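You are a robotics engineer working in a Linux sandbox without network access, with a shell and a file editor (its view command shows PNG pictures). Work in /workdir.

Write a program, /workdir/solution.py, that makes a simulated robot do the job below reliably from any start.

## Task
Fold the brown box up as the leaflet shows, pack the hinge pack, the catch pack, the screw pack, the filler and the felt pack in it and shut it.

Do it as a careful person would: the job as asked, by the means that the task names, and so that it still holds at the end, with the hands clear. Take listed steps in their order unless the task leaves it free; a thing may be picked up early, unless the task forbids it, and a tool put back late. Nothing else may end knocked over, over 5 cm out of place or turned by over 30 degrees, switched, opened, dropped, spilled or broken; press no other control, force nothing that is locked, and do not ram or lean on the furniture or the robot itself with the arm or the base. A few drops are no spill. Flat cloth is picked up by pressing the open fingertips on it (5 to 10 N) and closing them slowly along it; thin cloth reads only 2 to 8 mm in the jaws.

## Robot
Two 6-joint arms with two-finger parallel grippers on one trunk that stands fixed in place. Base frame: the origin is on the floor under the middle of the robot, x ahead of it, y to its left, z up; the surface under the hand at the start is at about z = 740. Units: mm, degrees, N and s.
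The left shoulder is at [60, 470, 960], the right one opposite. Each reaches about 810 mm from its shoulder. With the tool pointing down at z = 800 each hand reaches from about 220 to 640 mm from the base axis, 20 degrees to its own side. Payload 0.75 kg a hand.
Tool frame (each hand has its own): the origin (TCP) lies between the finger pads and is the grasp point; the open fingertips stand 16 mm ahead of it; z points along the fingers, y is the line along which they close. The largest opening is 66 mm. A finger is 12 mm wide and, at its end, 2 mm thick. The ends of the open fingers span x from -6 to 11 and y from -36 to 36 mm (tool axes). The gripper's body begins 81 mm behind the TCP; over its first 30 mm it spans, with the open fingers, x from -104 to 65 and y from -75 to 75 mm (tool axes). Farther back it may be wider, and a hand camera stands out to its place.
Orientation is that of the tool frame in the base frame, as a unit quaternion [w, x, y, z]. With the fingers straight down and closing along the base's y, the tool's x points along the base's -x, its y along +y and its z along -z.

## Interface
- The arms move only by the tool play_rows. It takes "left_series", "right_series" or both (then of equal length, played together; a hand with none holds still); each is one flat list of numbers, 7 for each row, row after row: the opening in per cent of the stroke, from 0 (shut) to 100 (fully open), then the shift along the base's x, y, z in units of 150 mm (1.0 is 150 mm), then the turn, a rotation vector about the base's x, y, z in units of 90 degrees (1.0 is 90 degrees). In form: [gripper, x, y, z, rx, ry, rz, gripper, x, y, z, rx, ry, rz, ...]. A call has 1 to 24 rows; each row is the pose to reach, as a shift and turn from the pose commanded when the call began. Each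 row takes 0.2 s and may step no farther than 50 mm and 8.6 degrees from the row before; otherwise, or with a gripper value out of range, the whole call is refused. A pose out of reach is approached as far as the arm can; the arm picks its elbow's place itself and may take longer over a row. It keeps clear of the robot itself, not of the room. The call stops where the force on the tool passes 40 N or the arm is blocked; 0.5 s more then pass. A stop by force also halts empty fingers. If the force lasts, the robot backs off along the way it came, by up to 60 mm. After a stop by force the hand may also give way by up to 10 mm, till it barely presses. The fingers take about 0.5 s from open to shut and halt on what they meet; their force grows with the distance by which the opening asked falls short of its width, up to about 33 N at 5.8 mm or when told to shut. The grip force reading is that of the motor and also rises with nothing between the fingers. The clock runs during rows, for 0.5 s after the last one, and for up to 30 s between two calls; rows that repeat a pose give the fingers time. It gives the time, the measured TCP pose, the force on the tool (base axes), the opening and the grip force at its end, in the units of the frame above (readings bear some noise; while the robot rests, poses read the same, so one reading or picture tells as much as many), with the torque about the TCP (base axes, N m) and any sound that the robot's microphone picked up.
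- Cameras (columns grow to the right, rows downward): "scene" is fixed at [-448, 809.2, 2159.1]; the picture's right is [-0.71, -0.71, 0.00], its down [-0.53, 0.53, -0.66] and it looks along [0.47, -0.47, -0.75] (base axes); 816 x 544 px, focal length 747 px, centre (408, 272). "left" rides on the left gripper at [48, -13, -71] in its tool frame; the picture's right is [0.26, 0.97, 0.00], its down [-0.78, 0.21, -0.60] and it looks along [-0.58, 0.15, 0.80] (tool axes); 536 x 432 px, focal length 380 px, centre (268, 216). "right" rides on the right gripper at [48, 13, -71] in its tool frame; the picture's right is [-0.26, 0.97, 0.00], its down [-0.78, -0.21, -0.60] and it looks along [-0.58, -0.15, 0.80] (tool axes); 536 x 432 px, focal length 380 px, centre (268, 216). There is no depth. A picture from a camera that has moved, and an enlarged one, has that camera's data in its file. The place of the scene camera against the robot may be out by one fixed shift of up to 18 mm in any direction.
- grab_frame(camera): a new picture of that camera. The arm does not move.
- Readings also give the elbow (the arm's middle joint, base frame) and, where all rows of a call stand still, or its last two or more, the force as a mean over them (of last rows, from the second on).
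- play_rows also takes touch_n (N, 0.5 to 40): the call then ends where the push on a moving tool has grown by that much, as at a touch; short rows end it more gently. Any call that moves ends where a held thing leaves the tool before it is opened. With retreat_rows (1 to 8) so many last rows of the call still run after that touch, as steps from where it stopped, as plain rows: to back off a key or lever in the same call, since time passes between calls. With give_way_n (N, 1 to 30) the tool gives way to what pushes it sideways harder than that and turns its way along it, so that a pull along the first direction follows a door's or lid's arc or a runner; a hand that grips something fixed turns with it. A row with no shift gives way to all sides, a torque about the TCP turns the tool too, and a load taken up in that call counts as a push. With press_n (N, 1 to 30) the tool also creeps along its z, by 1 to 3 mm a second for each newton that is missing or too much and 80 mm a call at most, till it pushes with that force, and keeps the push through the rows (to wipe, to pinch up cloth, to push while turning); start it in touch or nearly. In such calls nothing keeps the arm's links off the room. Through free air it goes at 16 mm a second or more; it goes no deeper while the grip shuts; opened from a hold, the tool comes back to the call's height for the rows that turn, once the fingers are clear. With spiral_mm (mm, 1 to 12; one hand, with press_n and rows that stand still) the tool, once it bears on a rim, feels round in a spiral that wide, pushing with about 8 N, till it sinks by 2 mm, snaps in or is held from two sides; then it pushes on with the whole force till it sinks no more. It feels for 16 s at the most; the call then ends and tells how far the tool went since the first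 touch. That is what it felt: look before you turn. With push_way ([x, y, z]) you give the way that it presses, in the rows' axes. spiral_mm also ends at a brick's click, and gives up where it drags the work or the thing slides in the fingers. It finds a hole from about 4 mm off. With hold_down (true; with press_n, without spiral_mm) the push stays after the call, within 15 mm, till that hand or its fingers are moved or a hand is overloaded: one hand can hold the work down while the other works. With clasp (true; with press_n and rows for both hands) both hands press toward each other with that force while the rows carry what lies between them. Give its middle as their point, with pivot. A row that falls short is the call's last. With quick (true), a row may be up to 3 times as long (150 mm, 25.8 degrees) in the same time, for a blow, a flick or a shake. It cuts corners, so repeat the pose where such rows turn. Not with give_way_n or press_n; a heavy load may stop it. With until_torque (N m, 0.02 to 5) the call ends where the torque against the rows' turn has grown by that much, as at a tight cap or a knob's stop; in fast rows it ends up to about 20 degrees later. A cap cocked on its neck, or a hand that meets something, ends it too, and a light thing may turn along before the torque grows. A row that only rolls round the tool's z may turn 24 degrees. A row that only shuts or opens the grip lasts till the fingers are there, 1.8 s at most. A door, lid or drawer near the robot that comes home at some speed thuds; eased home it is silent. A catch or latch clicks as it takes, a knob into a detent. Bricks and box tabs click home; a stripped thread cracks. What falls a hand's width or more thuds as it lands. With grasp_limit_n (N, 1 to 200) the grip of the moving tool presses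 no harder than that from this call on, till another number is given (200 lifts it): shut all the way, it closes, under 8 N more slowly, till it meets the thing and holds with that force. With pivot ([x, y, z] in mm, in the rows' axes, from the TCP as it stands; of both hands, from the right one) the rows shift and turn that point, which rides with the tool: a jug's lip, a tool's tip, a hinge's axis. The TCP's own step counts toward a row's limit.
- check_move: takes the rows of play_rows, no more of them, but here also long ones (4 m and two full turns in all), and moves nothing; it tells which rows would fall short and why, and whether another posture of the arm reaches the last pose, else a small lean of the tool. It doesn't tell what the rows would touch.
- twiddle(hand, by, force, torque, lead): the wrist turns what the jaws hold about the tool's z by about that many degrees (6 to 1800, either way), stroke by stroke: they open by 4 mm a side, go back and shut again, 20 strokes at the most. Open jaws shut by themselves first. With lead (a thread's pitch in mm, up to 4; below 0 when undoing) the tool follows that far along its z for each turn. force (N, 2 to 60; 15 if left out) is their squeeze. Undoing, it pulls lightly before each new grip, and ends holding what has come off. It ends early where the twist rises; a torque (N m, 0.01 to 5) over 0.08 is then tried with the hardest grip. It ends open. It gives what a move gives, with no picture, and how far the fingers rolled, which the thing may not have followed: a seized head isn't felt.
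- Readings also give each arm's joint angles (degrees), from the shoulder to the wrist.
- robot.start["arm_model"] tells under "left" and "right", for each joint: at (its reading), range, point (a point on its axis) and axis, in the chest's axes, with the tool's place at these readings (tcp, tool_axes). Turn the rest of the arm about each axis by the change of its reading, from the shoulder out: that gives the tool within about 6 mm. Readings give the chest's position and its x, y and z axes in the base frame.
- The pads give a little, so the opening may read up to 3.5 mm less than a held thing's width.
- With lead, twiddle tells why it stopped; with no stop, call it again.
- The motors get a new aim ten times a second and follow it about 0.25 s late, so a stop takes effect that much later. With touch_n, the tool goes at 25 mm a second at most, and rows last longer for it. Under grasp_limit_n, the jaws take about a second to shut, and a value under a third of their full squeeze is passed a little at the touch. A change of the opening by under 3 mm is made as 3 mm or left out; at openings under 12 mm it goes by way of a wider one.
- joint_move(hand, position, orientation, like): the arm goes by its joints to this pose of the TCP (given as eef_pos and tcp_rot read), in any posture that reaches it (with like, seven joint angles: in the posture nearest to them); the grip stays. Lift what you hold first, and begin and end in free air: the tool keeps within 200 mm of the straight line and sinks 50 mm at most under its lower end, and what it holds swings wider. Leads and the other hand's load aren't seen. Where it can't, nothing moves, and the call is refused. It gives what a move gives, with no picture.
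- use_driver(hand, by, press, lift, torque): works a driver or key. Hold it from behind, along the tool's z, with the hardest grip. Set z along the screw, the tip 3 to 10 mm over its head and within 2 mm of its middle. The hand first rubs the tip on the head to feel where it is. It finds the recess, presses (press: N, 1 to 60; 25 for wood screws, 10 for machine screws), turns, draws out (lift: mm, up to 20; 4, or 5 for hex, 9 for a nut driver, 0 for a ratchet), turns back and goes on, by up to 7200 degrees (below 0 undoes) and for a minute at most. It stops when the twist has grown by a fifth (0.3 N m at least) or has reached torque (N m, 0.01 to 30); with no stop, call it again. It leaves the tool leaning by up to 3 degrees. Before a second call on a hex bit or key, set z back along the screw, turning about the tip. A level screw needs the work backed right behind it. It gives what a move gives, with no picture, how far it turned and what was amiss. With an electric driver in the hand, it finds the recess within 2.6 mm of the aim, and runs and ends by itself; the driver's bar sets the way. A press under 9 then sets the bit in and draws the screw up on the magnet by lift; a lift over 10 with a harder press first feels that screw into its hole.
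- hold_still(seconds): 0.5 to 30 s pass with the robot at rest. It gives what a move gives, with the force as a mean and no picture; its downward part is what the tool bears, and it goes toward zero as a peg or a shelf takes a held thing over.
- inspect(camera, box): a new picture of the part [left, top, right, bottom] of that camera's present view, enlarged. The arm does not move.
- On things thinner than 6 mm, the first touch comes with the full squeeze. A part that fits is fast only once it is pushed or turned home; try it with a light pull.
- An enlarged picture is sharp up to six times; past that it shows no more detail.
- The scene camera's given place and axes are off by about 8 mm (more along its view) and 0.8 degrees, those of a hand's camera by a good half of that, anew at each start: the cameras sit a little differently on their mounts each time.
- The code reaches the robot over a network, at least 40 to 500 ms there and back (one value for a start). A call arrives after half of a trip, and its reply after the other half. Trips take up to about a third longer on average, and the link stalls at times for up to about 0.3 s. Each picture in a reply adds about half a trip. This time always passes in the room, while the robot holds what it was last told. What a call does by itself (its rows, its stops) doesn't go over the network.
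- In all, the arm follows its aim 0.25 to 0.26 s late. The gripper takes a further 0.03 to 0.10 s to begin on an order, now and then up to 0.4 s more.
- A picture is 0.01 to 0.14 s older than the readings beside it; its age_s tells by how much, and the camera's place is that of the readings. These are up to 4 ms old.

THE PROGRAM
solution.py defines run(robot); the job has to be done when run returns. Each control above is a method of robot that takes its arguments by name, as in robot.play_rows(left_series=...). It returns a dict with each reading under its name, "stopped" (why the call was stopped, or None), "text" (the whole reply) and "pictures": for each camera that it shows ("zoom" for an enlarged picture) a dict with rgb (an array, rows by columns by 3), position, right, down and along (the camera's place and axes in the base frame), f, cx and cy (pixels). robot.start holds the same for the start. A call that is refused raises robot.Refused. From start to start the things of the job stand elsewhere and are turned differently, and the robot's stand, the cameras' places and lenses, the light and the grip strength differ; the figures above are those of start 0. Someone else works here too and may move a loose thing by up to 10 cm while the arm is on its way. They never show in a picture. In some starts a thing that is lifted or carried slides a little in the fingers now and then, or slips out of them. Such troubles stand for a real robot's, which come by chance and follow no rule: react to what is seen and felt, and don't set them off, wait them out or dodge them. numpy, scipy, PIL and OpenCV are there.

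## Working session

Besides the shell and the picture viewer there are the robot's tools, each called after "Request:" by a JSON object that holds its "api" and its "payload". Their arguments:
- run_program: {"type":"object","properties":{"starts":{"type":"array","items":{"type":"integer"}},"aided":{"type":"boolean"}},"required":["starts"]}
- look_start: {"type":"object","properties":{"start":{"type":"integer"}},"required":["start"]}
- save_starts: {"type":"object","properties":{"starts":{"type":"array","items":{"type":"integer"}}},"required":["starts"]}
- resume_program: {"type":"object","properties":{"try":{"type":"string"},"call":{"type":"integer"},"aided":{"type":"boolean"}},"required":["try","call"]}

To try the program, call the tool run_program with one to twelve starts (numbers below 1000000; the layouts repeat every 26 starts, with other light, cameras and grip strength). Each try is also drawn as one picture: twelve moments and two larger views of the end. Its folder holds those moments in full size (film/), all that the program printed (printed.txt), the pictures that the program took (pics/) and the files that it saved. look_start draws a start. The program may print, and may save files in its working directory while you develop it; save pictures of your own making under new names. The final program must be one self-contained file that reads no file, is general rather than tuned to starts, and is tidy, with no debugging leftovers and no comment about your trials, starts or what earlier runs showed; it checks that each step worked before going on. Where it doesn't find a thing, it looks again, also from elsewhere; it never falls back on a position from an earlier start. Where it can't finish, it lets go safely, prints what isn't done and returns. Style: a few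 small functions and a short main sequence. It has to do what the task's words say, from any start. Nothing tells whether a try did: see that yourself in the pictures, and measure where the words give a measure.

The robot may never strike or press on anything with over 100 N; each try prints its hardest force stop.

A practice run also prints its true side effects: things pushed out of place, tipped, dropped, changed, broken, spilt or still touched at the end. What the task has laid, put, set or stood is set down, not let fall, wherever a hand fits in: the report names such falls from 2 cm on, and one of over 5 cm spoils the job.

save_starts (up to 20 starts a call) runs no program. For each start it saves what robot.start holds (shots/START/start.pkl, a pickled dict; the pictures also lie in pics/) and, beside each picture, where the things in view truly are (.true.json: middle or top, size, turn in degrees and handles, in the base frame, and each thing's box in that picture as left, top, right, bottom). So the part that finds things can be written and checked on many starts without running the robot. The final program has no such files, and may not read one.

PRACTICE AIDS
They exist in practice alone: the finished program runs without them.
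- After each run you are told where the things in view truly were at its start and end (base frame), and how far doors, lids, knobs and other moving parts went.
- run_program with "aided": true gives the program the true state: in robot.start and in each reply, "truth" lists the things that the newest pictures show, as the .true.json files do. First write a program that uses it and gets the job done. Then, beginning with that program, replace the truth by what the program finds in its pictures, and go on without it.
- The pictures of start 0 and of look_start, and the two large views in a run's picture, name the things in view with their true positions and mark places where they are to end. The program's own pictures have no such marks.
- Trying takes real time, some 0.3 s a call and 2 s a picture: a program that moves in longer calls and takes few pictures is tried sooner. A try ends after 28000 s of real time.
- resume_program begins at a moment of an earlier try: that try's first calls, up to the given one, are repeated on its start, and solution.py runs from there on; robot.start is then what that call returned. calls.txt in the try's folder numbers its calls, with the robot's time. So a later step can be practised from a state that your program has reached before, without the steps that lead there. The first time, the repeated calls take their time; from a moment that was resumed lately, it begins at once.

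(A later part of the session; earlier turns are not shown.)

```bash
cd /workdir; ls -R runs; cat runs/002_start3/calls.txt; head -c 600 runs/002_start3/printed.txt; python3 -c "
from PIL import Image
import glob
fs=sorted(glob.glob('runs/002_start3/pics/*zoom*.png'));print(fs,[Image.open(f).size for f in fs])
"
```

```text
runs:
002_start3

runs/002_start3:
calls.txt
film
film.png
pics
printed.txt
solution.py

runs/002_start3/film:
00_0s.png
01_0s.png
02_0s.png
03_0s.png
04_0s.png
05_0s.png
06_2s.png
07_2s.png
08_2s.png
09_2s.png
10_2s.png
11_2s.png

runs/002_start3/pics:
000_left.json
000_left.png
000_right.json
000_right.png
000_scene.json
000_scene.png
001_zoom.json
001_zoom.png
002_zoom.json
002_zoom.png
003_zoom.json
003_zoom.png
004_zoom.json
004_zoom.png
005_zoom.json
005_zoom.png
006_zoom.json
006_zoom.png
1 0.1 s inspect
2 0.4 s inspect
3 0.7 s inspect
4 0.9 s inspect
5 1.2 s inspect
6 1.5 s inspect
1.94 times; it has an f, cx and cy of its own
[{'name': 'brown box', 'centre': [443.0, 4.0, 741.0], 'size': [203.0, 203.0, 3.0], 'yaw': -163.0, 'tilt': 0, 'foot_top_z': [740.0, 743.0]}, {'name': 'hinge pack', 'centre': [336.0, 322.0, 750.0], 'size': [78.0, 46.0, 20.0], 'yaw': -19.0, 'tilt': 0, 'foot_top_z': [740.0, 760.0]}, {'name': 'brown box inside', 'top': [444.0, 3.0, 743.0], 'size': [176.0, 166.0], 'yaw': -163.0}, {'name': 'catch pack', 'centre': [391.0, -407.0, 750.0], 'size': [70.0, 44.0, 20.0], 'yaw': 102.0, 'tilt': 0, 'foot_top_z': [740.0, 760.0]}, {'name': 'screw pack', 'centre': [46['runs/002_start3/pics/001_zoom.png', 'runs/002_start3/pics/002_zoom.png', 'runs/002_start3/pics/003_zoom.png', 'runs/002_start3/pics/004_zoom.png', 'runs/002_start3/pics/005_zoom.png', 'runs/002_start3/pics/006_zoom.png'] [(816, 544), (816, 544), (816, 544), (816, 544), (816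, 544), (816, 544)]
```

```bash
cd /workdir; python3 -c "
from PIL import Image
M=Image.new('RGB',(1632,1088))
for i,k in enumerate([2,3,4,5]):
    M.paste(Image.open(f'runs/002_start3/pics/00{k}_zoom.png'),((i%2)*816,(i//2)*544))
M.save('/tmp/a.png')
"
```

```text
(no output)
```

View /tmp/a.png

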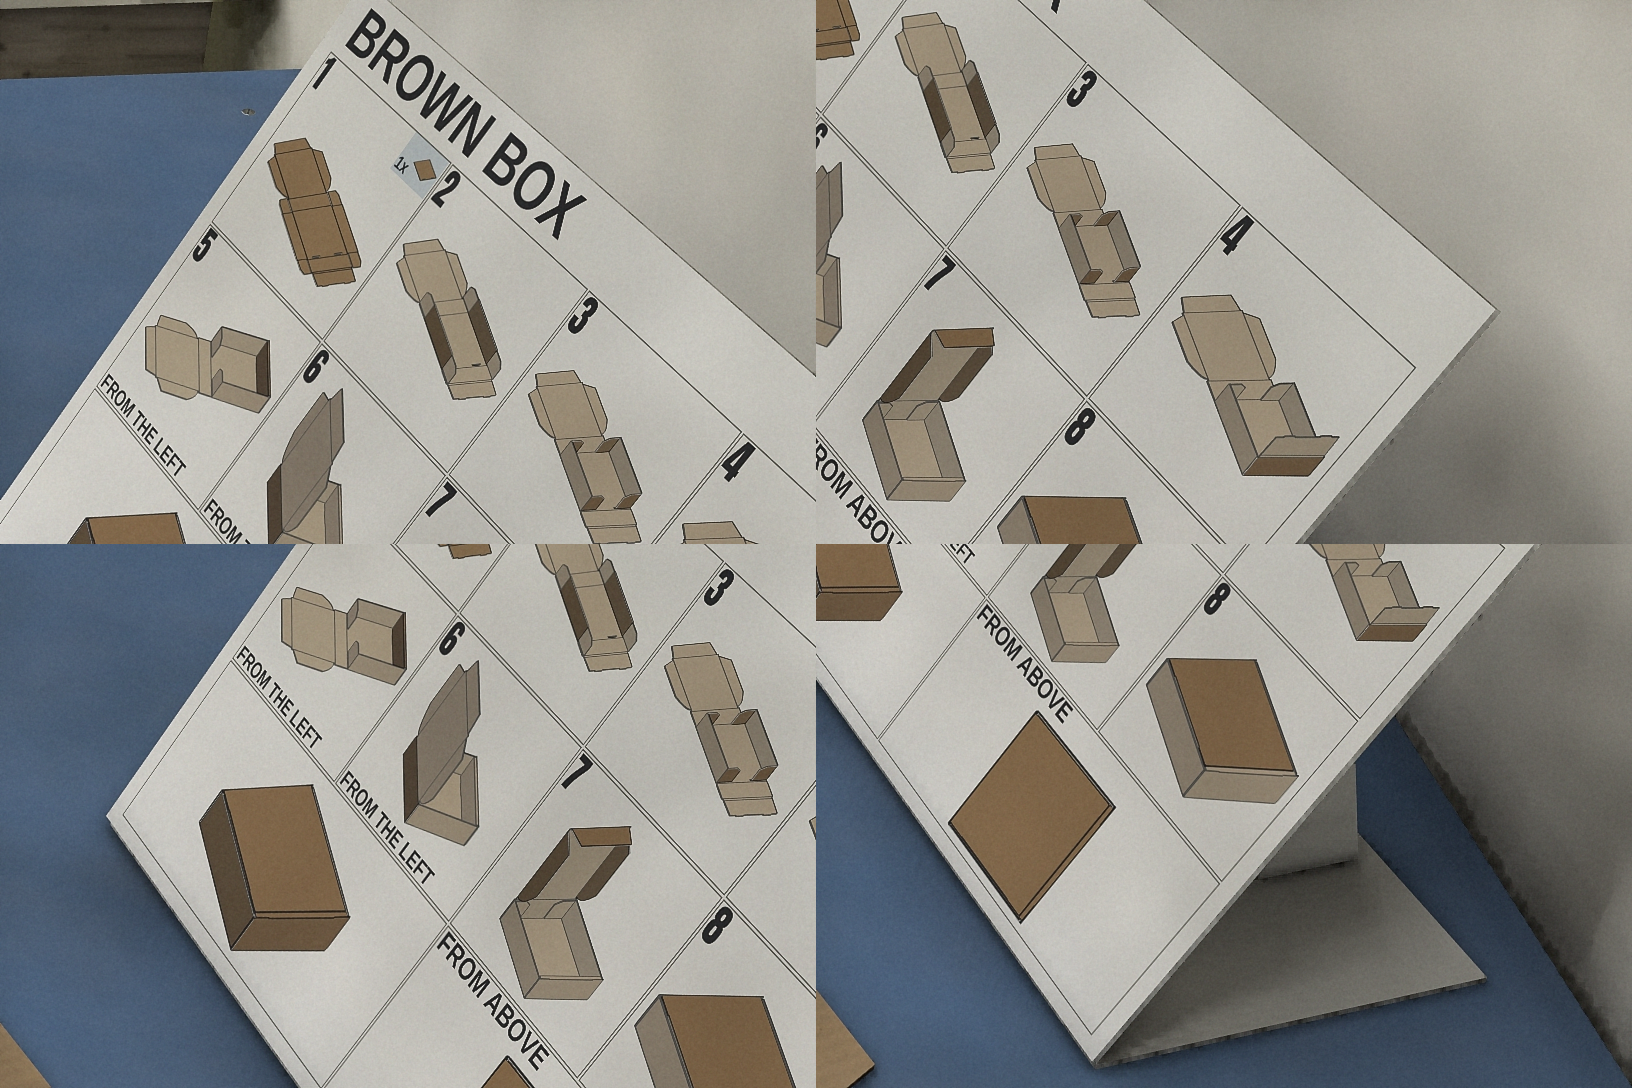

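View /workdir/runs/002_start3/film.png

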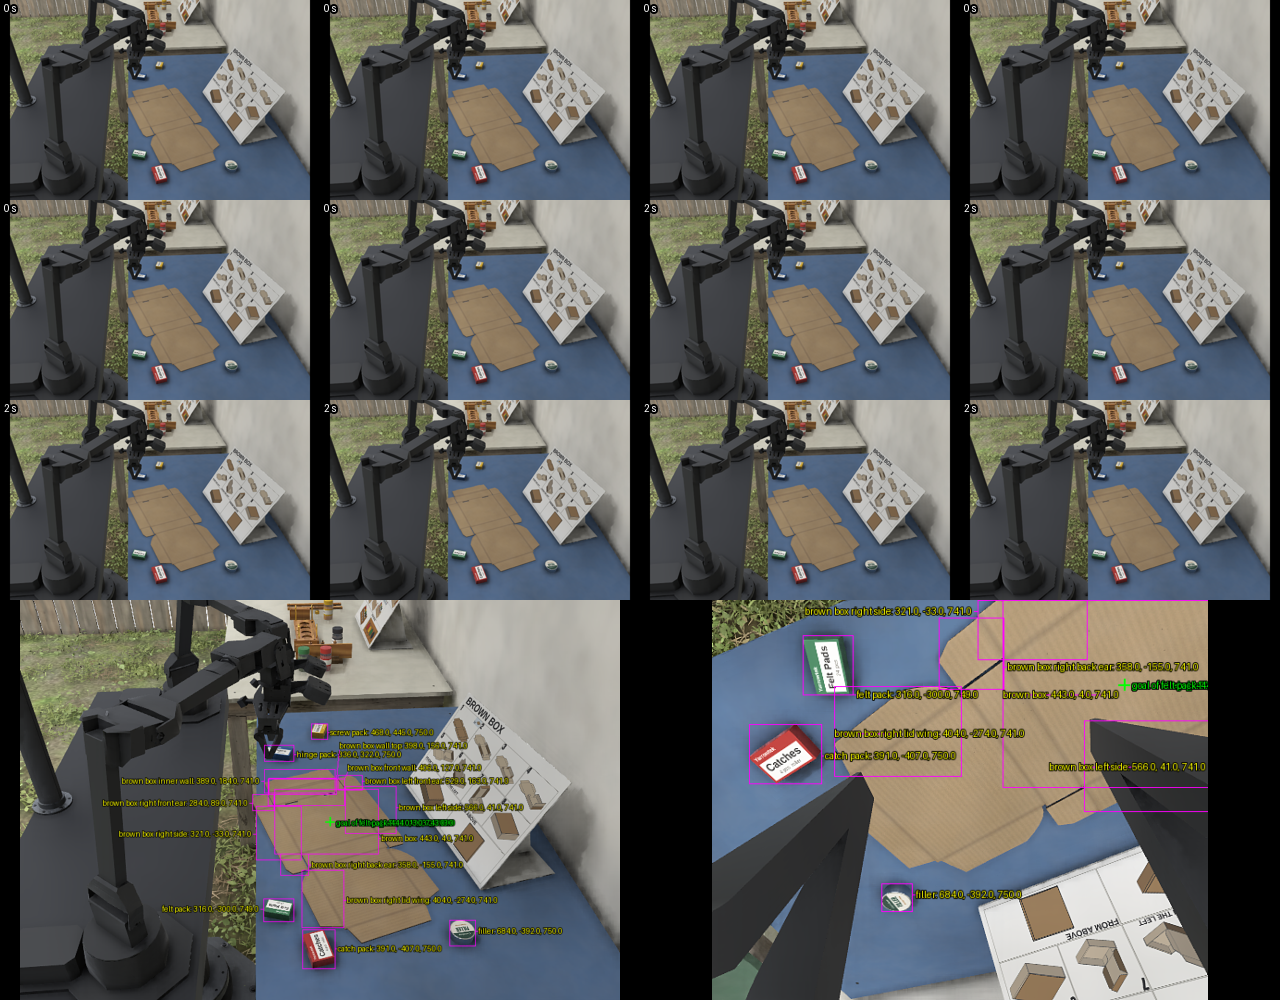

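```bash
cd /workdir; mkdir -p dev; cat > solution.py <<'E'
import numpy as np, time
from scipy.spatial.transform import Rotation as Rot
def rows(n,d,rv=(0,0,0),g=100):
    out=[]
    for i in range(1,n+1):
        out+=[g,*(np.array(d)*i/n/150),*(np.array(rv)*i/n/90)]
    return [float(x) for x in out]
def run(robot):
    print(robot.start['text'])
    t=time.time()
    r=robot.play_rows(left_series=rows(6,[0,0,0],[0,30,0]),right_series=rows(6,[0,0,0],[0,30,0]))
    print(r['text'],list(r.keys()),list(r['pictures'].keys()),time.time()-t)
    r=robot.play_rows(left_series=rows(6,[60,-100,-50]),right_series=rows(6,[0,-100,-50]))
    print(r['text'],time.time()-t)
    r=robot.hold_still(seconds=1)
    print(r['text'],time.time()-t)
    r=robot.grab_frame(camera='left')
    print(r['text'],list(r.keys()),time.time()-t)
    r=robot.grab_frame(camera='right')
    r=robot.grab_frame(camera='scene')
    r=robot.check_move(left_series=rows(1,[600,0,0]))
    print(r['text'],list(r.keys()),time.time()-t)
    r=robot.play_rows(left_series=rows(3,[0,0,0],g=0),right_series=rows(3,[0,0,0],g=0))
    print(r['text'],time.time()-t)
    r=robot.grab_frame(camera='left')
    r=robot.grab_frame(camera='right')
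    print([t['name'] for t in r['truth']])
E
```

```text
(no output)
```

Request:
{"api": "run_program", "payload": {"starts": [4], "aided": true}}

```text
start 4: the program ran to its end; ended at 9 s after 10 calls; force stops 0; side effects: none; picture: runs/003_start4/film.png
truly, at the start (base frame, mm): brown box middle [494.0, 23.0, 741.0], turned 178.0 degrees; hinge pack middle [683.0, 285.0, 750.0], turned -14.0 degrees; brown box inside top [494.0, 21.0, 743.0], turned 178.0 degrees; catch pack middle [459.0, -490.0, 750.0], turned -93.0 degrees; screw pack middle [434.0, 388.0, 750.0], turned 15.0 degrees; filler middle [365.0, -443.0, 750.0], turned 84.0 degrees; felt pack middle [325.0, -356.0, 749.0], turned 35.0 degrees; brown box lid middle [485.0, -228.0, 741.0], turned to 0.0 degrees (shut 90.0, open 0.0); brown box right lid wing middle [366.0, -227.0, 741.0], turned to 0.0 degrees (shut 90.0, open 0.0); brown box lid flap middle [480.0, -347.0, 741.0], turned to 0.0 degrees (shut 90.0, open 0.0); brown box right side middle [366.0, 28.0, 741.0], turned to 0.0 degrees (shut 90.0, open 0.0); brown box right front ear middle [371.0, 155.0, 741.0], turned to -0.0 degrees (shut 90.0, open 0.0); brown box back wall middle [489.0, -105.0, 741.0], turned to -0.0 degrees (shut 90.0, open 0.0); brown box right back ear middle [361.0, -100.0, 741.0], turned to 0.0 degrees (shut 90.0, open 0.0); brown box left lid wing middle [602.0, -236.0, 741.0], turned to 0.0 degrees (shut 90.0, open 0.0); brown box front wall middle [499.0, 151.0, 741.0], turned to -0.0 degrees (shut 90.0, open 0.0)
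truly, at the end (base frame, mm): brown box middle [494.0, 23.0, 741.0], turned 178.0 degrees; hinge pack middle [683.0, 285.0, 750.0], turned -14.0 degrees; brown box inside top [494.0, 21.0, 743.0], turned 178.0 degrees; catch pack middle [459.0, -490.0, 750.0], turned -93.0 degrees; screw pack middle [434.0, 388.0, 750.0], turned 15.0 degrees; filler middle [365.0, -443.0, 750.0], turned 84.0 degrees; felt pack middle [325.0, -356.0, 749.0], turned 35.0 degrees; brown box lid middle [485.0, -228.0, 741.0], turned to 0.0 degrees (shut 90.0, open 0.0); brown box right lid wing middle [366.0, -227.0, 741.0], turned to 0.0 degrees (shut 90.0, open 0.0); brown box lid flap middle [480.0, -347.0, 741.0], turned to 0.0 degrees (shut 90.0, open 0.0); brown box right side middle [366.0, 28.0, 741.0], turned to 0.0 degrees (shut 90.0, open 0.0); brown box right front ear middle [371.0, 155.0, 741.0], turned to -0.0 degrees (shut 90.0, open 0.0); brown box left lid wing middle [602.0, -236.0, 741.0], turned to 0.0 degrees (shut 90.0, open 0.0); brown box back wall middle [489.0, -105.0, 741.0], turned to -0.0 degrees (shut 90.0, open 0.0); brown box right back ear middle [361.0, -100.0, 741.0], turned to 0.0 degrees (shut 90.0, open 0.0); brown box front wall middle [499.0, 151.0, 741.0], turned to -0.0 degrees (shut 90.0, open 0.0)
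truly, parts that move: brown box lid turns from 90 (shut) to 0 (open) degrees: 0 at the start, 0 to 0 on the way, 0 at the end; brown box right lid wing turns from 90 (shut) to 0 (open) degrees: 0 at the start, 0 to 0 on the way, 0 at the end; brown box lid flap turns from 90 (shut) to 0 (open) degrees: 0 at the start, 0 to 0 on the way, 0 at the end; brown box right side turns from 90 (shut) to 0 (open) degrees: 0 at the start, 0 to 0 on the way, 0 at the end; brown box right front ear turns from 90 (shut) to 0 (open) degrees: -0 at the start, -0 to -0 on the way, -0 at the end; brown box back wall turns from 90 (shut) to 0 (open) degrees: -0 at the start, -0 to -0 on the way, -0 at the end; brown box right back ear turns from 90 (shut) to 0 (open) degrees: 0 at the start, 0 to 0 on the way, 0 at the end; brown box left lid wing turns from 90 (shut) to 0 (open) degrees: 0 at the start, 0 to 0 on the way, 0 at the end
n about the tool's z of: [150.0, -190.0]
chest position: [0.1, -0.1, 960.2]
chest axes: [[1.0, 0.0, 0.0], [0.0, 1.0, 0.0], [0.0, 0.0, 1.0]] 2.547192335128784
clock: 4.9
left_eef_pos: [360.3, 67.5, 997.1]
left_tcp_rot: [-0.258, -0.006, 0.966, 0.002]
left_ft_force: [-2.3, 3.0, -0.1]
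left_mean force: [-2.38, 2.69, -0.4]
left_torque: [-0.08, -0.08, 0.06]
left_opening: 66.0
left_finger_force: 0.1
left_joint angles: [45.2, 55.6, 0.0, 17.1, 26.1, 126.5, 58.0]
left_elbow: [257.8, 271.1, 1079.9]
right_eef_pos: [425.7, -281.3, 947.5]
right_tcp_rot: [-0.275, 0.002, 0.961, -0.007]
right_ft_force: [5.2, 3.2, 0.2]
right_mean force: [5.6, 2.5, 0.35]
right_torque: [-0.04, 0.09, 0.0]
right_opening: 66.0
right_finger_force: 0.1
right_joint angles: [22.1, 33.4, 0.0, 68.3, 11.4, 108.2, 23.0]
right_elbow: [259.0, -389.0, 1177.9]
chest position: [0.1, -0.1, 960.2]
chest axes: [[1.0, 0.0, 0.0], [0.0, 1.0, 0.0], [0.0, 0.0, 1.0]] 3.5004446506500244
taken ['stopped', 'text', 'taken', 'truth', 'pictures'] 4.356872320175171
left hand would fall short: row 1 (row 1: joint 5 at its end (1 is at the shoulder); short by 598.0 mm and 0.0 degrees; no clear posture reaches the last pose from here) ['stopped', 'text', 'left hand would fall short', 'truth', 'pictures'] 6.478654623031616
clock: 7.8
left_eef_pos: [360.1, 67.4, 996.7]
left_tcp_rot: [-0.259, -0.006, 0.966, 0.002]
left_ft_force: [0.9, -0.6, 0.4]
left_mean force: [-0.01, 0.28, 0.73]
left_torque: [0.07, 0.03, -0.02]
left_opening: 0.0
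left_finger_force: 21.7
left_joint angles: [45.2, 55.6, 0.0, 17.1, 26.1, 126.5, 58.0]
left_elbow: [258.0, 270.2, 1080.0]
right_eef_pos: [425.5, -281.7, 947.7]
right_tcp_rot: [-0.275, 0.003, 0.961, -0.007]
right_ft_force: [4.1, 1.6, 0.2]
right_mean force: [4.65, 1.9, 0.28]
right_torque: [0.0, 0.05, -0.02]
right_opening: 0.0
right_finger_force: 21.3
right_joint angles: [22.1, 33.3, 0.0, 68.4, 11.4, 108.2, 23.0]
right_elbow: [259.0, -389.0, 1177.9]
left joints allow a turn about the tool's z of: [230.0, -110.0]
right joints allow a turn about the tool's z of: [150.0, -190.0]
chest position: [0.1, -0.1, 960.2]
chest axes: [[1.0, 0.0, 0.0], [0.0, 1.0, 0.0], [0.0, 0.0, 1.0]] 7.5266993045806885
['brown box', 'hinge pack', 'brown box inside', 'catch pack', 'screw pack', 'filler', 'felt pack', 'brown box lid', 'brown box right lid wing', 'brown box lid flap', 'brown box right side', 'brown box right front ear', 'brown box left lid wing', 'brown box back wall', 'brown box right back ear', 'brown box front wall']
```

```bash
cd /workdir; d=$(ls -d runs/* | tail -1); cat $d/printed.txt; cat $d/calls.txt; ls $d/pics
```

```text
clock: 0.0
left_eef_pos: [340.7, 96.5, 1008.8]
left_tcp_rot: [-0.004, 0.0, 1.0, 0.005]
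left_ft_force: [-0.7, -0.2, 0.1]
left_torque: [-0.01, 0.04, -0.01]
left_opening: 66.0
left_finger_force: 0.2
left_joint angles: [53.1, 22.5, 0.0, 68.5, 0.0, 89.7, 53.0]
left_elbow: [162.2, 333.8, 1214.0]
right_eef_pos: [425.6, -249.0, 972.9]
right_tcp_rot: [-0.004, 0.0, 1.0, -0.004]
right_ft_force: [0.2, 0.7, 0.1]
right_torque: [-0.01, 0.0, 0.01]
right_opening: 66.0
right_finger_force: 0.2
right_joint angles: [31.2, 15.2, 0.0, 86.6, 0.0, 78.9, 31.1]
right_elbow: [176.0, -400.2, 1234.0]
chest position: [0.1, -0.1, 960.2]
chest axes: [[1.0, 0.0, 0.0], [0.0, 1.0, 0.0], [0.0, 0.0, 1.0]]
clock: 1.9
left_eef_pos: [340.2, 96.4, 1012.7]
left_tcp_rot: [-0.257, 0.0, 0.966, 0.005]
left_ft_force: [-4.5, 3.5, -1.2]
left_torque: [-0.04, -0.06, 0.04]
left_opening: 66.0
left_finger_force: 0.0
left_joint angles: [44.7, 39.1, 0.0, 45.1, 22.6, 116.5, 51.1]
left_elbow: [226.9, 305.0, 1155.0]
right_eef_pos: [424.0, -248.3, 975.5]
right_tcp_rot: [-0.26, 0.0, 0.966, -0.003]
right_ft_force: [-5.3, -4.3, -2.4]
right_torque: [0.0, -0.08, 0.01]
right_opening: 66.0
right_finger_force: 0.1
right_joint angles: [25.6, 33.8, 0.0, 61.5, 13.2, 111.9, 27.5]
right_elbow: [254.9, -376.0, 1176.1]
left joints allow a turn about the tool's z of: [220.0, -120.0]
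right joints allow a turn about the tool's z of: [140.0, -200.0]
chest position: [0.1, -0.1, 960.2]
chest axes: [[1.0, 0.0, 0.0], [0.0, 1.0, 0.0], [0.0, 0.0, 1.0]] ['stopped', 'text', 'clock', 'left_eef_pos', 'left_tcp_rot', 'left_ft_force', 'left_torque', 'left_opening', 'left_finger_force', 'left_joint angles', 'left_elbow', 'right_eef_pos', 'right_tcp_rot', 'right_ft_force', 'right_torque', 'right_opening', 'right_finger_force', 'right_joint angles', 'right_elbow', "left joints allow a turn about the tool's z of", "right joints allow a turn about the tool's z of", 'chest position', 'chest axes', 'truth', 'pictures'] [] 1.5227463245391846
clock: 3.2
left_eef_pos: [360.4, 67.6, 997.0]
left_tcp_rot: [-0.258, -0.006, 0.966, 0.002]
left_ft_force: [-2.8, 3.3, -0.1]
left_torque: [-0.05, -0.09, 0.06]
left_opening: 66.0
left_finger_force: 0.0
left_joint angles: [45.2, 55.5, 0.0, 17.2, 26.1, 126.5, 58.0]
left_elbow: [258.1, 271.0, 1080.9]
left hand out of reach, approached as far as the arm can: row 2 (row 2: joint 5 at its end (1 is at the shoulder); short by 5.0 mm and 0.0 degrees)
right_eef_pos: [426.0, -280.3, 947.5]
right_tcp_rot: [-0.275, 0.002, 0.961, -0.007]
right_ft_force: [4.8, 2.3, 0.0]
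right_torque: [-0.04, 0.09, -0.02]
right_opening: 66.0
right_finger_force: 0.0
right_joint angles: [22.2, 33.5, 0.0, 68.0, 11.5, 108.3, 23.1]
right_elbow: [258.9, -389.1, 1176.9]
left joints allow a turn about the tool's z of: [230.0, -110.0]
right joints allow a turn about the tool's z of: [150.0, -190.0]
chest position: [0.1, -0.1, 960.2]
chest axes: [[1.0, 0.0, 0.0], [0.0, 1.0, 0.0], [0.0, 0.0, 1.0]] 2.547192335128784
clock: 4.9
left_eef_pos: [360.3, 67.5, 997.1]
left_tcp_rot: [-0.258, -0.006, 0.966, 0.002]
left_ft_force: [-2.3, 3.0, -0.1]
left_mean force: [-2.38, 2.69, -0.4]
left_torque: [-0.08, -0.08, 0.06]
left_opening: 66.0
left_finger_force: 0.1
left_joint angles: [45.2, 55.6, 0.0, 17.1, 26.1, 126.5, 58.0]
left_elbow: [257.8, 271.1, 1079.9]
right_eef_pos: [425.7, -281.3, 947.5]
right_tcp_rot: [-0.275, 0.002, 0.961, -0.007]
right_ft_force: [5.2, 3.2, 0.2]
right_mean force: [5.6, 2.5, 0.35]
right_torque: [-0.04, 0.09, 0.0]
right_opening: 66.0
right_finger_force: 0.1
right_joint angles: [22.1, 33.4, 0.0, 68.3, 11.4, 108.2, 23.0]
right_elbow: [259.0, -389.0, 1177.9]
chest position: [0.1, -0.1, 960.2]
chest axes: [[1.0, 0.0, 0.0], [0.0, 1.0, 0.0], [0.0, 0.0, 1.0]] 3.5004446506500244
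taken ['stopped', 'text', 'taken', 'truth', 'pictures'] 4.356872320175171
left hand would fall short: row 1 (row 1: joint 5 at its end (1 is at the shoulder); short by 598.0 mm and 0.0 degrees; no clear posture reaches the last pose from here) ['stopped', 'text', 'left hand would fall short', 'truth', 'pictures'] 6.478654623031616
clock: 7.8
left_eef_pos: [360.1, 67.4, 996.7]
left_tcp_rot: [-0.259, -0.006, 0.966, 0.002]
left_ft_force: [0.9, -0.6, 0.4]
left_mean force: [-0.01, 0.28, 0.73]
left_torque: [0.07, 0.03, -0.02]
left_opening: 0.0
left_finger_force: 21.7
left_joint angles: [45.2, 55.6, 0.0, 17.1, 26.1, 126.5, 58.0]
left_elbow: [258.0, 270.2, 1080.0]
right_eef_pos: [425.5, -281.7, 947.7]
right_tcp_rot: [-0.275, 0.003, 0.961, -0.007]
right_ft_force: [4.1, 1.6, 0.2]
right_mean force: [4.65, 1.9, 0.28]
right_torque: [0.0, 0.05, -0.02]
right_opening: 0.0
right_finger_force: 21.3
right_joint angles: [22.1, 33.3, 0.0, 68.4, 11.4, 108.2, 23.0]
right_elbow: [259.0, -389.0, 1177.9]
left joints allow a turn about the tool's z of: [230.0, -110.0]
right joints allow a turn about the tool's z of: [150.0, -190.0]
chest position: [0.1, -0.1, 960.2]
chest axes: [[1.0, 0.0, 0.0], [0.0, 1.0, 0.0], [0.0, 0.0, 1.0]] 7.5266993045806885
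['brown box', 'hinge pack', 'brown box inside', 'catch pack', 'screw pack', 'filler', 'felt pack', 'brown box lid', 'brown box right lid wing', 'brown box lid flap', 'brown box right side', 'brown box right front ear', 'brown box left lid wing', 'brown box back wall', 'brown box right back ear', 'brown box front wall']
1 1.9 s play_rows
2 3.2 s play_rows
3 4.9 s hold_still
4 5.1 s grab_frame
5 5.5 s grab_frame
6 5.8 s grab_frame
7 6.1 s check_move
8 7.8 s play_rows
9 8.1 s grab_frame
10 8.4 s grab_frame
000_left.json
000_left.png
000_right.json
000_right.png
000_scene.json
000_scene.png
004_left.json
004_left.png
006_right.json
006_right.png
007_scene.json
007_scene.png
010_left.json
010_left.png
011_right.json
011_right.png
```

```bash
cd /workdir; cat > dev/mont.py <<'E'
import sys
from PIL import Image, ImageDraw
def mont(files,out='/tmp/a.png',cols=2,scale=1.0,crop=None):
    ims=[Image.open(f).convert('RGB') for f in files]
    if crop: ims=[i.crop(crop) for i in ims]
    w=int(max(i.size[0] for i in ims)*scale);h=int(max(i.size[1] for i in ims)*scale)
    M=Image.new('RGB',(w*cols,h*((len(ims)+cols-1)//cols)))
    for k,i in enumerate(ims):
        i=i.resize((int(i.size[0]*scale),int(i.size[1]*scale)),Image.LANCZOS)
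        ImageDraw.Draw(i).text((3,3),files[k].split('/')[-1],fill=(255,255,0))
        M.paste(i,((k%cols)*w,(k//cols)*h))
    M.save(out)
if __name__=='__main__':
    a=sys.argv[1:]
    mont(a[2:],cols=int(a[0]),scale=float(a[1]))
E
python3 dev/mont.py 2 1.3 runs/003_start4/pics/{004_left,006_right,010_left,011_right}.png; cat runs/003_start4/pics/010_left.json
```

```text
{"position": [353.6, 54.2, 1080.9], "right": [-0.2294, 0.9642, 0.1333], "down": [0.9685, 0.2125, 0.13], "along": [0.097, 0.159, -0.9825], "f": 379.7, "cx": 268.0, "cy": 216.0, "age_s": 0.025}
```

View /tmp/a.png

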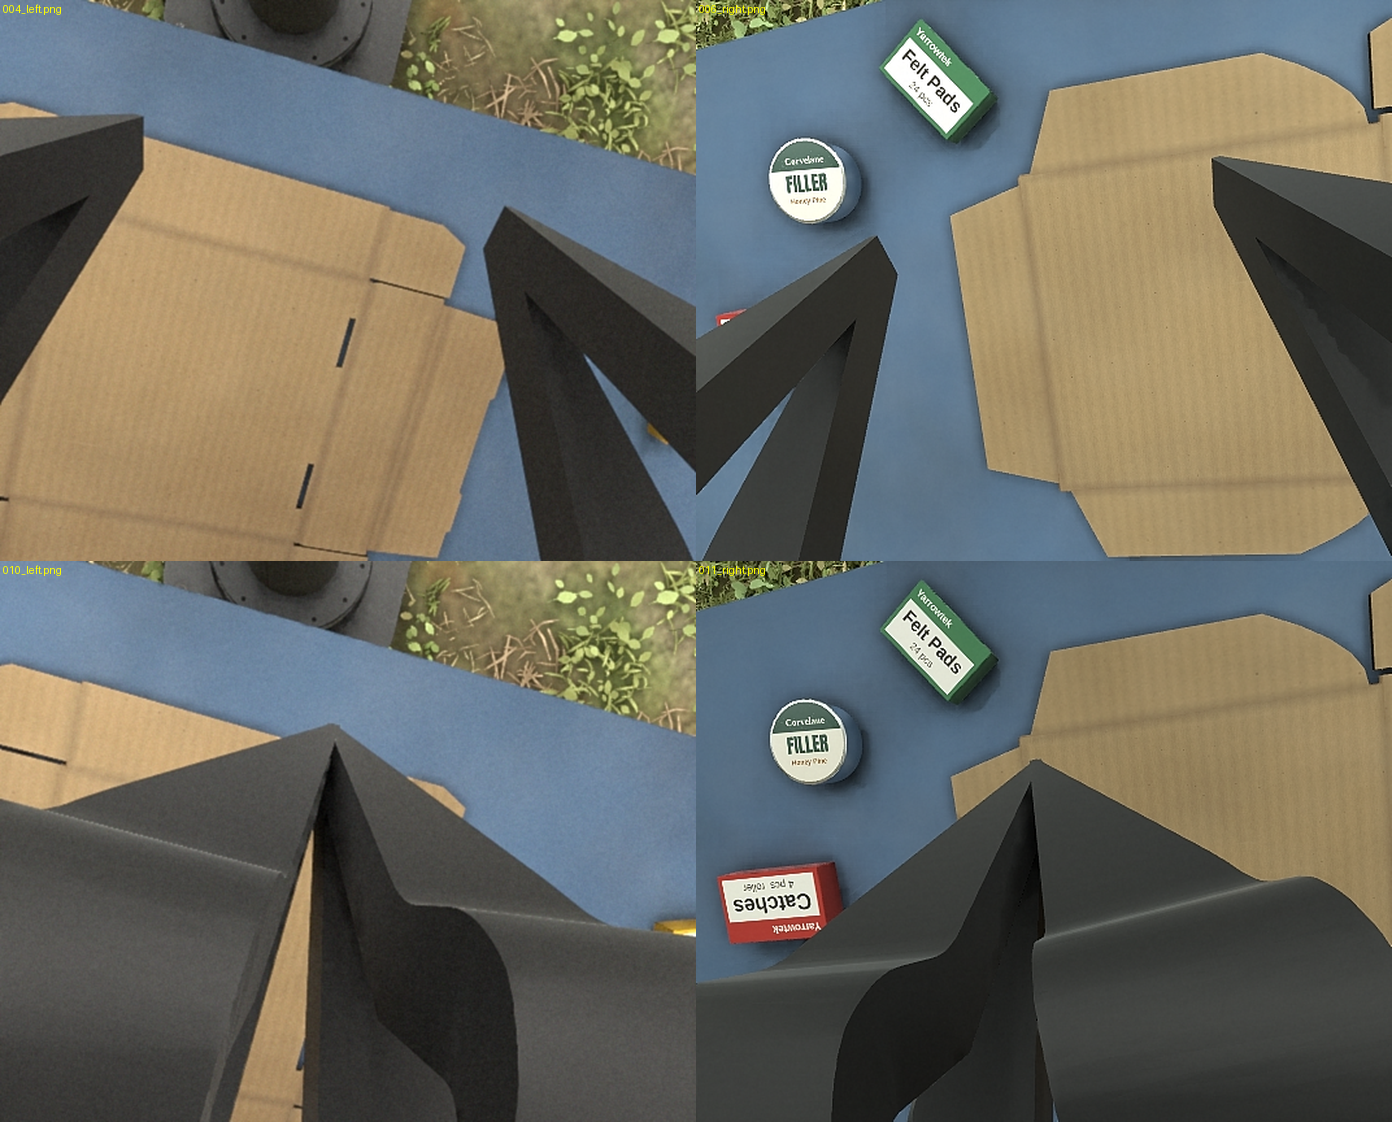

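```bash
cd /workdir; cat > dev/geo.py <<'E'
import json,numpy as np,collections
acc=collections.defaultdict(list)
for s in range(20):
    th={}
    for c in ['scene','left','right']:
        for t in json.load(open(f'shots/{s}/pics/000_{c}.true.json'))['things']:
            th[t['name']]=t
    b=th['brown box'];c=np.array(b['centre'][:2]);y=np.radians(b['yaw'])
    # refine yaw: centres of the central panels lie on the v axis
    P=[];
    for n,t in th.items():
        if n in('brown box lid','brown box lid flap','brown box back wall','brown box front wall','brown box wall top','brown box inner wall'):
            P+= [t['centre'][:2],t['pivot'][:2]]
    P=np.array(P+[c])
    if len(P)>4:
        u,sv,vt=np.linalg.svd(P-P.mean(0));v=vt[0]
        if v@[-np.sin(y),np.cos(y)]<0:v=-v
        y=np.arctan2(-v[0],v[1])
    R=np.array([[np.cos(y),np.sin(y)],[-np.sin(y),np.cos(y)]])
    for n,t in th.items():
        if 'pivot' in t:
            acc[n].append(np.r_[R@(t['pivot'][:2]-c),R@(t['centre'][:2]-c),R@(t['handles'][0][:2]-c) if 'handles' in t else [0,0],R@t['axis'][:2]])
        if n=='brown box inside': acc[n].append(R@(t['top'][:2]-c))
np.set_printoptions(suppress=True,precision=1,linewidth=200)
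for n,v in acc.items(): print(n,len(v),np.mean(v,0))
E
python3 dev/geo.py; cat runs/002_start3/pics/006_zoom.json
cat > dev/rect.py <<'E'
import json,numpy as np,cv2,sys
def rect(png,c,yaw,z=742.5,s=2.5,lim=(-170,170,-230,420)):
    cam=json.load(open(png[:-4]+'.json'));im=cv2.imread(png)
    u=np.arange(lim[0],lim[1],1/s);v=np.arange(lim[2],lim[3],1/s)
    V,U=np.meshgrid(v,u);y=np.radians(yaw)
    P=np.stack([c[0]+U*np.cos(y)-V*np.sin(y),c[1]+U*np.sin(y)+V*np.cos(y),np.full_like(U,z)],-1)-cam['position']
    d=P@cam['along'];x=cam['cx']+cam['f']*(P@cam['right'])/d-.5;yy=cam['cy']+cam['f']*(P@cam['down'])/d-.5
    return cv2.remap(im,x.astype('f4'),yy.astype('f4'),cv2.INTER_CUBIC)
if __name__=='__main__':
    cv2.imwrite('/tmp/a.png',rect('runs/002_start3/pics/006_zoom.png',(443.4,4),-163,lim=(-190,190,-240,430),s=2.4))
E
python3 dev/rect.py
```

```text
brown box inside 19 [-0.2  1.7]
brown box left front ear 6 [-128.5  -98.2 -127.9 -127.6 -117.4 -150.1   -1.    -0. ]
brown box inner wall 11 [   0.  -161.2    0.1 -187.5   -0.  -205.7   -1.    -0. ]
brown box wall top 13 [   0.  -154.7    0.1 -158.     0.     0.    -1.    -0. ]
brown box front wall 17 [  -0.1 -101.5    0.1 -128.2    0.     0.    -1.    -0. ]
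brown box back wall 16 [ -0.2 101.7   0.1 128.3   0.    0.    1.   -0. ]
brown box lid 18 [ -0.1 154.6  -0.  251.4   0.    0.    1.   -0. ]
brown box left side 6 [-101.6   -0.3 -128.4   -0.     0.     0.    -0.     1. ]
brown box left back ear 6 [-128.9   98.2 -128.2  127.4 -117.4  150.1    1.    -0. ]
brown box left lid wing 12 [ -97.   251.4 -118.1  254.8 -133.9  267.3    0.     1. ]
brown box right side 17 [101.5   0.  128.    0.    0.    0.   -0.   -1. ]
brown box right lid wing 15 [ 96.8 251.5 117.8 254.8 133.9 267.1  -0.   -1. ]
brown box right front ear 19 [ 128.6  -98.1  127.8 -127.4  123.7 -150.    -1.     0. ]
brown box lid flap 10 [ -0.1 347.8  -0.  369.9   0.1 384.6   1.   -0. ]
brown box right back ear 13 [128.6  98.2 127.8 127.7 123.7 150.1   1.   -0. ]
{"position": [315.1, -1097.4, 1626.8], "right": [0.9967, -0.0814, 0.0], "down": [-0.0484, -0.5921, -0.8044], "along": [0.0655, 0.8017, -0.5941], "f": 1563.6, "cx": 330.6, "cy": 108.8, "age_s": 0.03}
```

View /tmp/a.png

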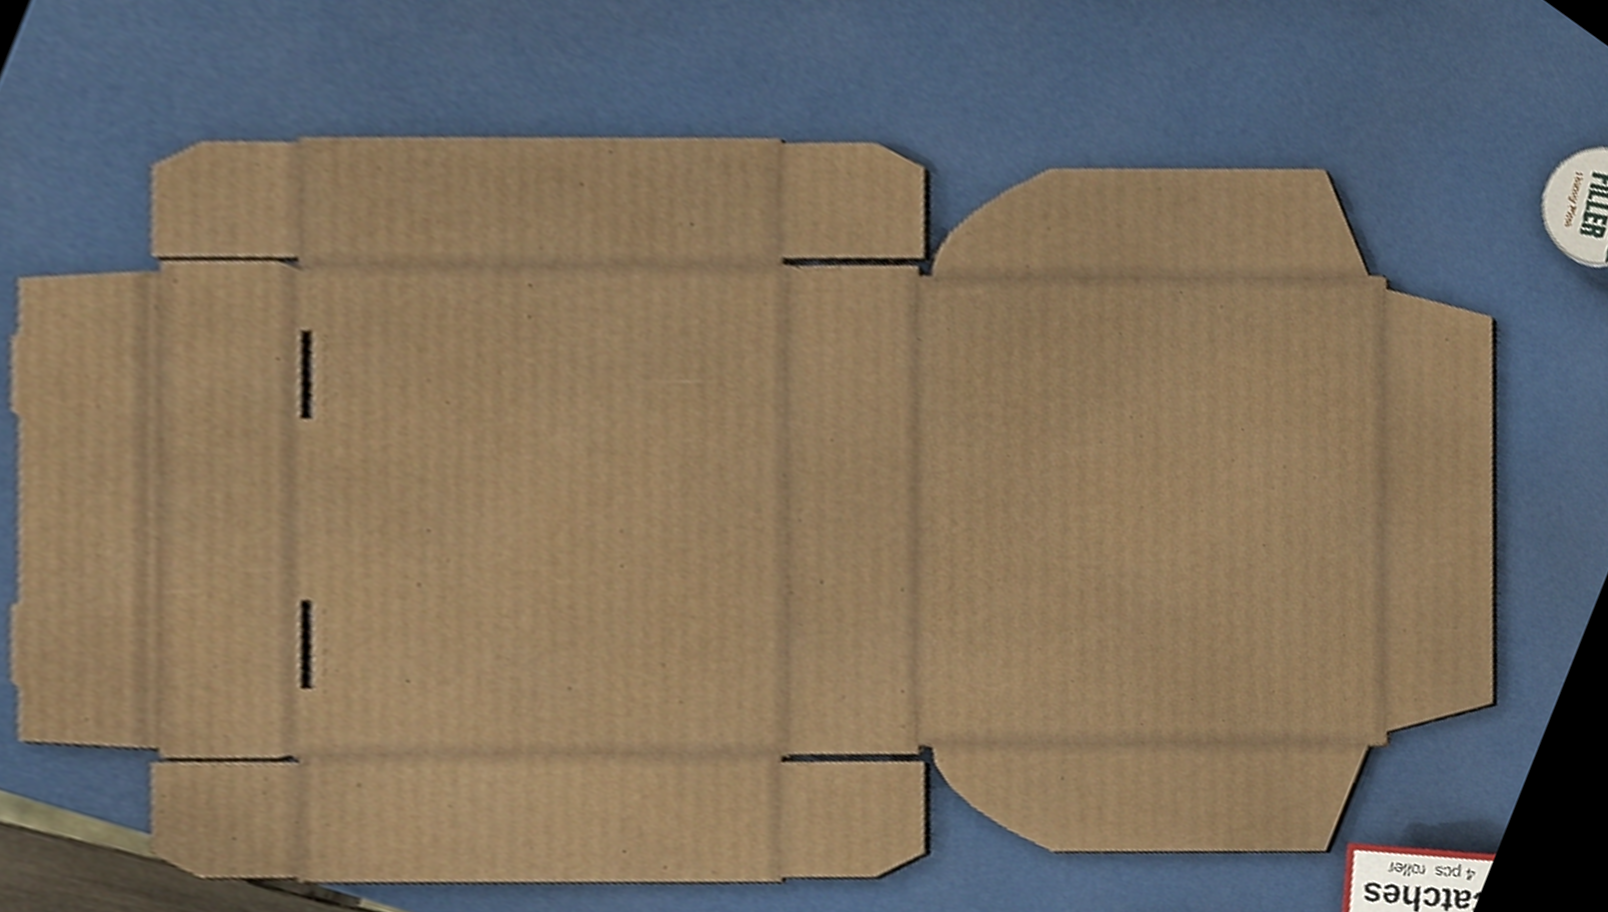

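```bash
cd /workdir; cat > dev/kin.py <<'E'
import numpy as np
from scipy.spatial.transform import Rotation as Rot

SIDE = {"left": -1.0, "right": 1.0}
LIMITS = np.array([[-175, 175], [-104, 70], [2, 178], [-175, 175], [-105, 126], [-175, 175]], float)


def unit(v):
    v = np.asarray(v, float)
    return v / np.linalg.norm(v)


def turn(axis, degrees):
    return Rot.from_rotvec(unit(axis) * np.radians(degrees)).as_matrix()


def ry(a):
    c, s = np.cos(np.radians(a)), np.sin(np.radians(a))
    return np.array([[c, 0, s], [0, 1, 0], [-s, 0, c]])


def rz(a):
    c, s = np.cos(np.radians(a)), np.sin(np.radians(a))
    return np.array([[c, -s, 0], [s, c, 0], [0, 0, 1]])


def forward(hand, q):
    s = SIDE[hand]
    upper = rz(s * q[0]) @ ry(q[1])
    fore = upper @ ry(q[2])
    R = fore @ rz(s * q[3]) @ ry(q[4]) @ rz(s * q[5])
    p = np.array([60, -s * 470, 960]) + upper @ [60, 0, 300] + 300 * fore[:, 2] + 200 * R[:, 2]
    return p, R


def inverse(hand, p, R, flip=False):
    s = SIDE[hand]
    w = p - 200 * R[:, 2] - [60, -s * 470, 960]
    d, a = np.linalg.norm(w), np.hypot(60, 300)
    if d > a + 299.5:
        return None
    q0 = np.degrees(np.arctan2(w[1], w[0]))
    lean = np.degrees(np.arctan2(np.hypot(w[0], w[1]), w[2]) - np.arccos((a * a + d * d - 9e4) / (2 * a * d)))
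    bend = 180 - np.degrees(np.arccos((a * a + 9e4 - d * d) / (600 * a)))
    M = (rz(q0) @ ry(lean + bend)).T @ R
    k = -1 if flip else 1
    q3 = np.degrees(np.arctan2(k * M[1, 2], k * M[0, 2]))
    q4 = k * np.degrees(np.arccos(np.clip(M[2, 2], -1, 1)))
    q5 = np.degrees(np.arctan2(k * M[2, 1], -k * M[2, 0]))
    return np.array([s * q0, lean - 11.31, bend + 11.31, s * q3, q4, s * q5])


def margin(q):
    return -99 if q is None else min((q - LIMITS[:, 0]).min(), (LIMITS[:, 1] - q).min(), q[2] - 25)


def tool(az, tilt, roll=0):
    """Fingers lean by tilt from straight down toward the azimuth az; roll 0 has the camera underneath."""
    return rz(az) @ ry(180 - tilt) @ rz(roll)
E
cat > dev/base.py <<'E'
import pickle, time
HANDS=('left','right')
def quat(q): return Rot.from_quat([q[1],q[2],q[3],q[0]]).as_matrix()
class Bot:
    def __init__(s,robot,cmd=None):
        s.r=robot;s.last=robot.start;s.log=[]
        s.cmd={h:(np.array(robot.start[h+'_eef_pos']),quat(robot.start[h+'_tcp_rot'])) for h in HANDS}
        s.g={h:100. for h in HANDS}
    def q(s,h): return np.array(s.last[h+'_joint angles'])[[0,1,3,4,5,6]]
    def pose(s,h): return np.array(s.last[h+'_eef_pos']),quat(s.last[h+'_tcp_rot'])
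    def path(s,h,ways,step,ang):
        p,R=s.cmd[h];g=s.g[h];out=[]
        for w in ways:
            p1=p if w[0] is None else np.array(w[0],float);R1=R if len(w)<2 or w[1] is None else w[1];g=w[2] if len(w)>2 else g
            rv=Rot.from_matrix(R1@R.T).as_rotvec()
            n=max(1,int(np.ceil(max(np.linalg.norm(p1-p)/step,np.degrees(np.linalg.norm(rv))/ang))))
            for i in range(1,n+1): out.append((p+(p1-p)*i/n,Rot.from_rotvec(rv*i/n).as_matrix()@R,g))
            p,R=p1,R1
        return out
    def go(s,left=None,right=None,step=35,ang=7.5,**kw):
        P={h:s.path(h,w,step,ang) for h,w in(('left',left),('right',right)) if w}
        n=max(len(v) for v in P.values())
        for h in P: P[h]+= [P[h][-1]]*(n-len(P[h]))
        k=int(np.ceil(n/np.ceil(n/24)))
        for i in range(0,n,k):
            a={}
            for h in P:
                p0,R0=s.cmd[h];rows=[]
                for p,R,g in P[h][i:i+k]:
                    rows+=[g,*((p-p0)/150),*(Rot.from_matrix(R@R0.T).as_rotvec()/(np.pi/2))]
                a[h+'_series']=[float(x) for x in rows]
            r=s.r.play_rows(**a,**kw);s.last=r
            for h in P:
                p,R,g=P[h][i:i+k][-1];s.cmd[h]=(p,R);s.g[h]=g
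            odd=[l for l in r['text'].split('\n') if not l.startswith(('clock','left_','right_','chest','left joints','right joints'))]
            if odd or r['stopped']: print('ODD',r['clock'],r['stopped'],odd)
            s.note('move')
            if r['stopped'] or any('out of reach' in l for l in odd): return False
        return True
    def note(s,kind,**k):
        s.log.append(dict(kind=kind,cmd=dict(s.cmd),read={a:b for a,b in s.last.items() if a not in('pictures','text','truth')},**k))
    def pic(s,cam,box=None):
        r=s.r.inspect(camera=cam,box=[int(x) for x in box]) if box is not None else s.r.grab_frame(camera=cam)
        p=list(r['pictures'].values())[0];s.truth=r.get('truth')
        s.note('pic',cam=cam,pic=p,truth=s.truth);return p
    def save(s): pickle.dump(s.log,open('log.pkl','wb'))
E
cat > dev/e1.py <<'E'
def run(robot):
    b=Bot(robot);rng=np.random.default_rng(1)
    box=[t for t in robot.start['truth'] if t['name']=='brown box'][0]
    c=np.array(box['centre'])
    park={'left':(np.array([330,380,980.]),tool(-20,0)),'right':(np.array([330,-380,980.]),tool(20,0))}
    b.go(right=[park['right']])
    for h in HANDS:
        s=SIDE[h];n=0
        while n<26:
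            az=s*rng.uniform(0,100);tilt=rng.uniform(-10,50);roll=rng.uniform(-100,100)
            R=tool(az,tilt,roll)
            look=R@[-.58,-.15*s,.8]
            if look[2]>-.6: continue
            tgt=np.array([c[0]+rng.uniform(-100,100),c[1]-s*rng.uniform(-50,250),742])
            hgt=rng.uniform(170,290)
            p=tgt+look*hgt/look[2]-R@[48,13*s,-71]
            if p[2]<800 or p[0]>520 or p[0]<270: continue
            pts=b.path(h,[(p,R)],35,7.5)
            qs=[inverse(h,a,B) for a,B,g in pts]
            if min(margin(q) for q in qs)<6 or min(q[4] for q in qs)<15 or np.abs(np.diff(qs+[qs[-1]],axis=0)).max()>25: continue
            n+=1
            if not b.go(**{h:[(p,R)]}): b.save();return
            b.last=robot.hold_still(seconds=.5);b.note('still')
            b.pic(h)
        b.go(**{h:[(b.cmd[h][0]+[0,0,60],None),park[h]]})
    b.save()
E
cat > dev/mk.sh <<'E'
#!/bin/bash
cd /workdir/dev; for f in "$@"; do cat $f.py; echo; echo; done > ../solution.py
E
chmod +x dev/mk.sh; dev/mk.sh kin base e1
cd dev; python3 -c "
from kin import *
import pickle
d=pickle.load(open('../shots/0/start.pkl','rb'))
for h in SIDE:
    q=np.array(d['arm_model'][h]['at'])[[0,1,3,4,5,6]];p,R=forward(h,q);print(p,R.T,d[h+'_eef_pos'],inverse(h,p,R),q)
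"
```

```text
[ 337.76237847  106.13501074 1028.98458962] [[-0.9999568   0.00223846  0.0090211 ]
 [ 0.00233672  0.9999379   0.01089678]
 [-0.00899615  0.01091738 -0.99989994]] [337.7, 106.4, 1029.6] [5.26300000e+01 2.03799325e+01 6.79700675e+01 3.00000000e-02
 9.24600000e+01 5.25000000e+01] [5.263e+01 2.038e+01 6.797e+01 3.000e-02 9.246e+01 5.250e+01]
[ 414.329219   -250.98095527  977.65713141] [[-0.9999593  -0.00360613  0.00826999]
 [-0.00365479  0.99997605 -0.00587748]
 [-0.0082486  -0.00590747 -0.99994853]] [414.0, -251.2, 978.0] [ 3.17400000e+01  1.27999325e+01  8.90500675e+01 -4.00000000e-02
  7.87300000e+01  3.15400000e+01] [ 3.174e+01  1.280e+01  8.905e+01 -4.000e-02  7.873e+01  3.154e+01]
```

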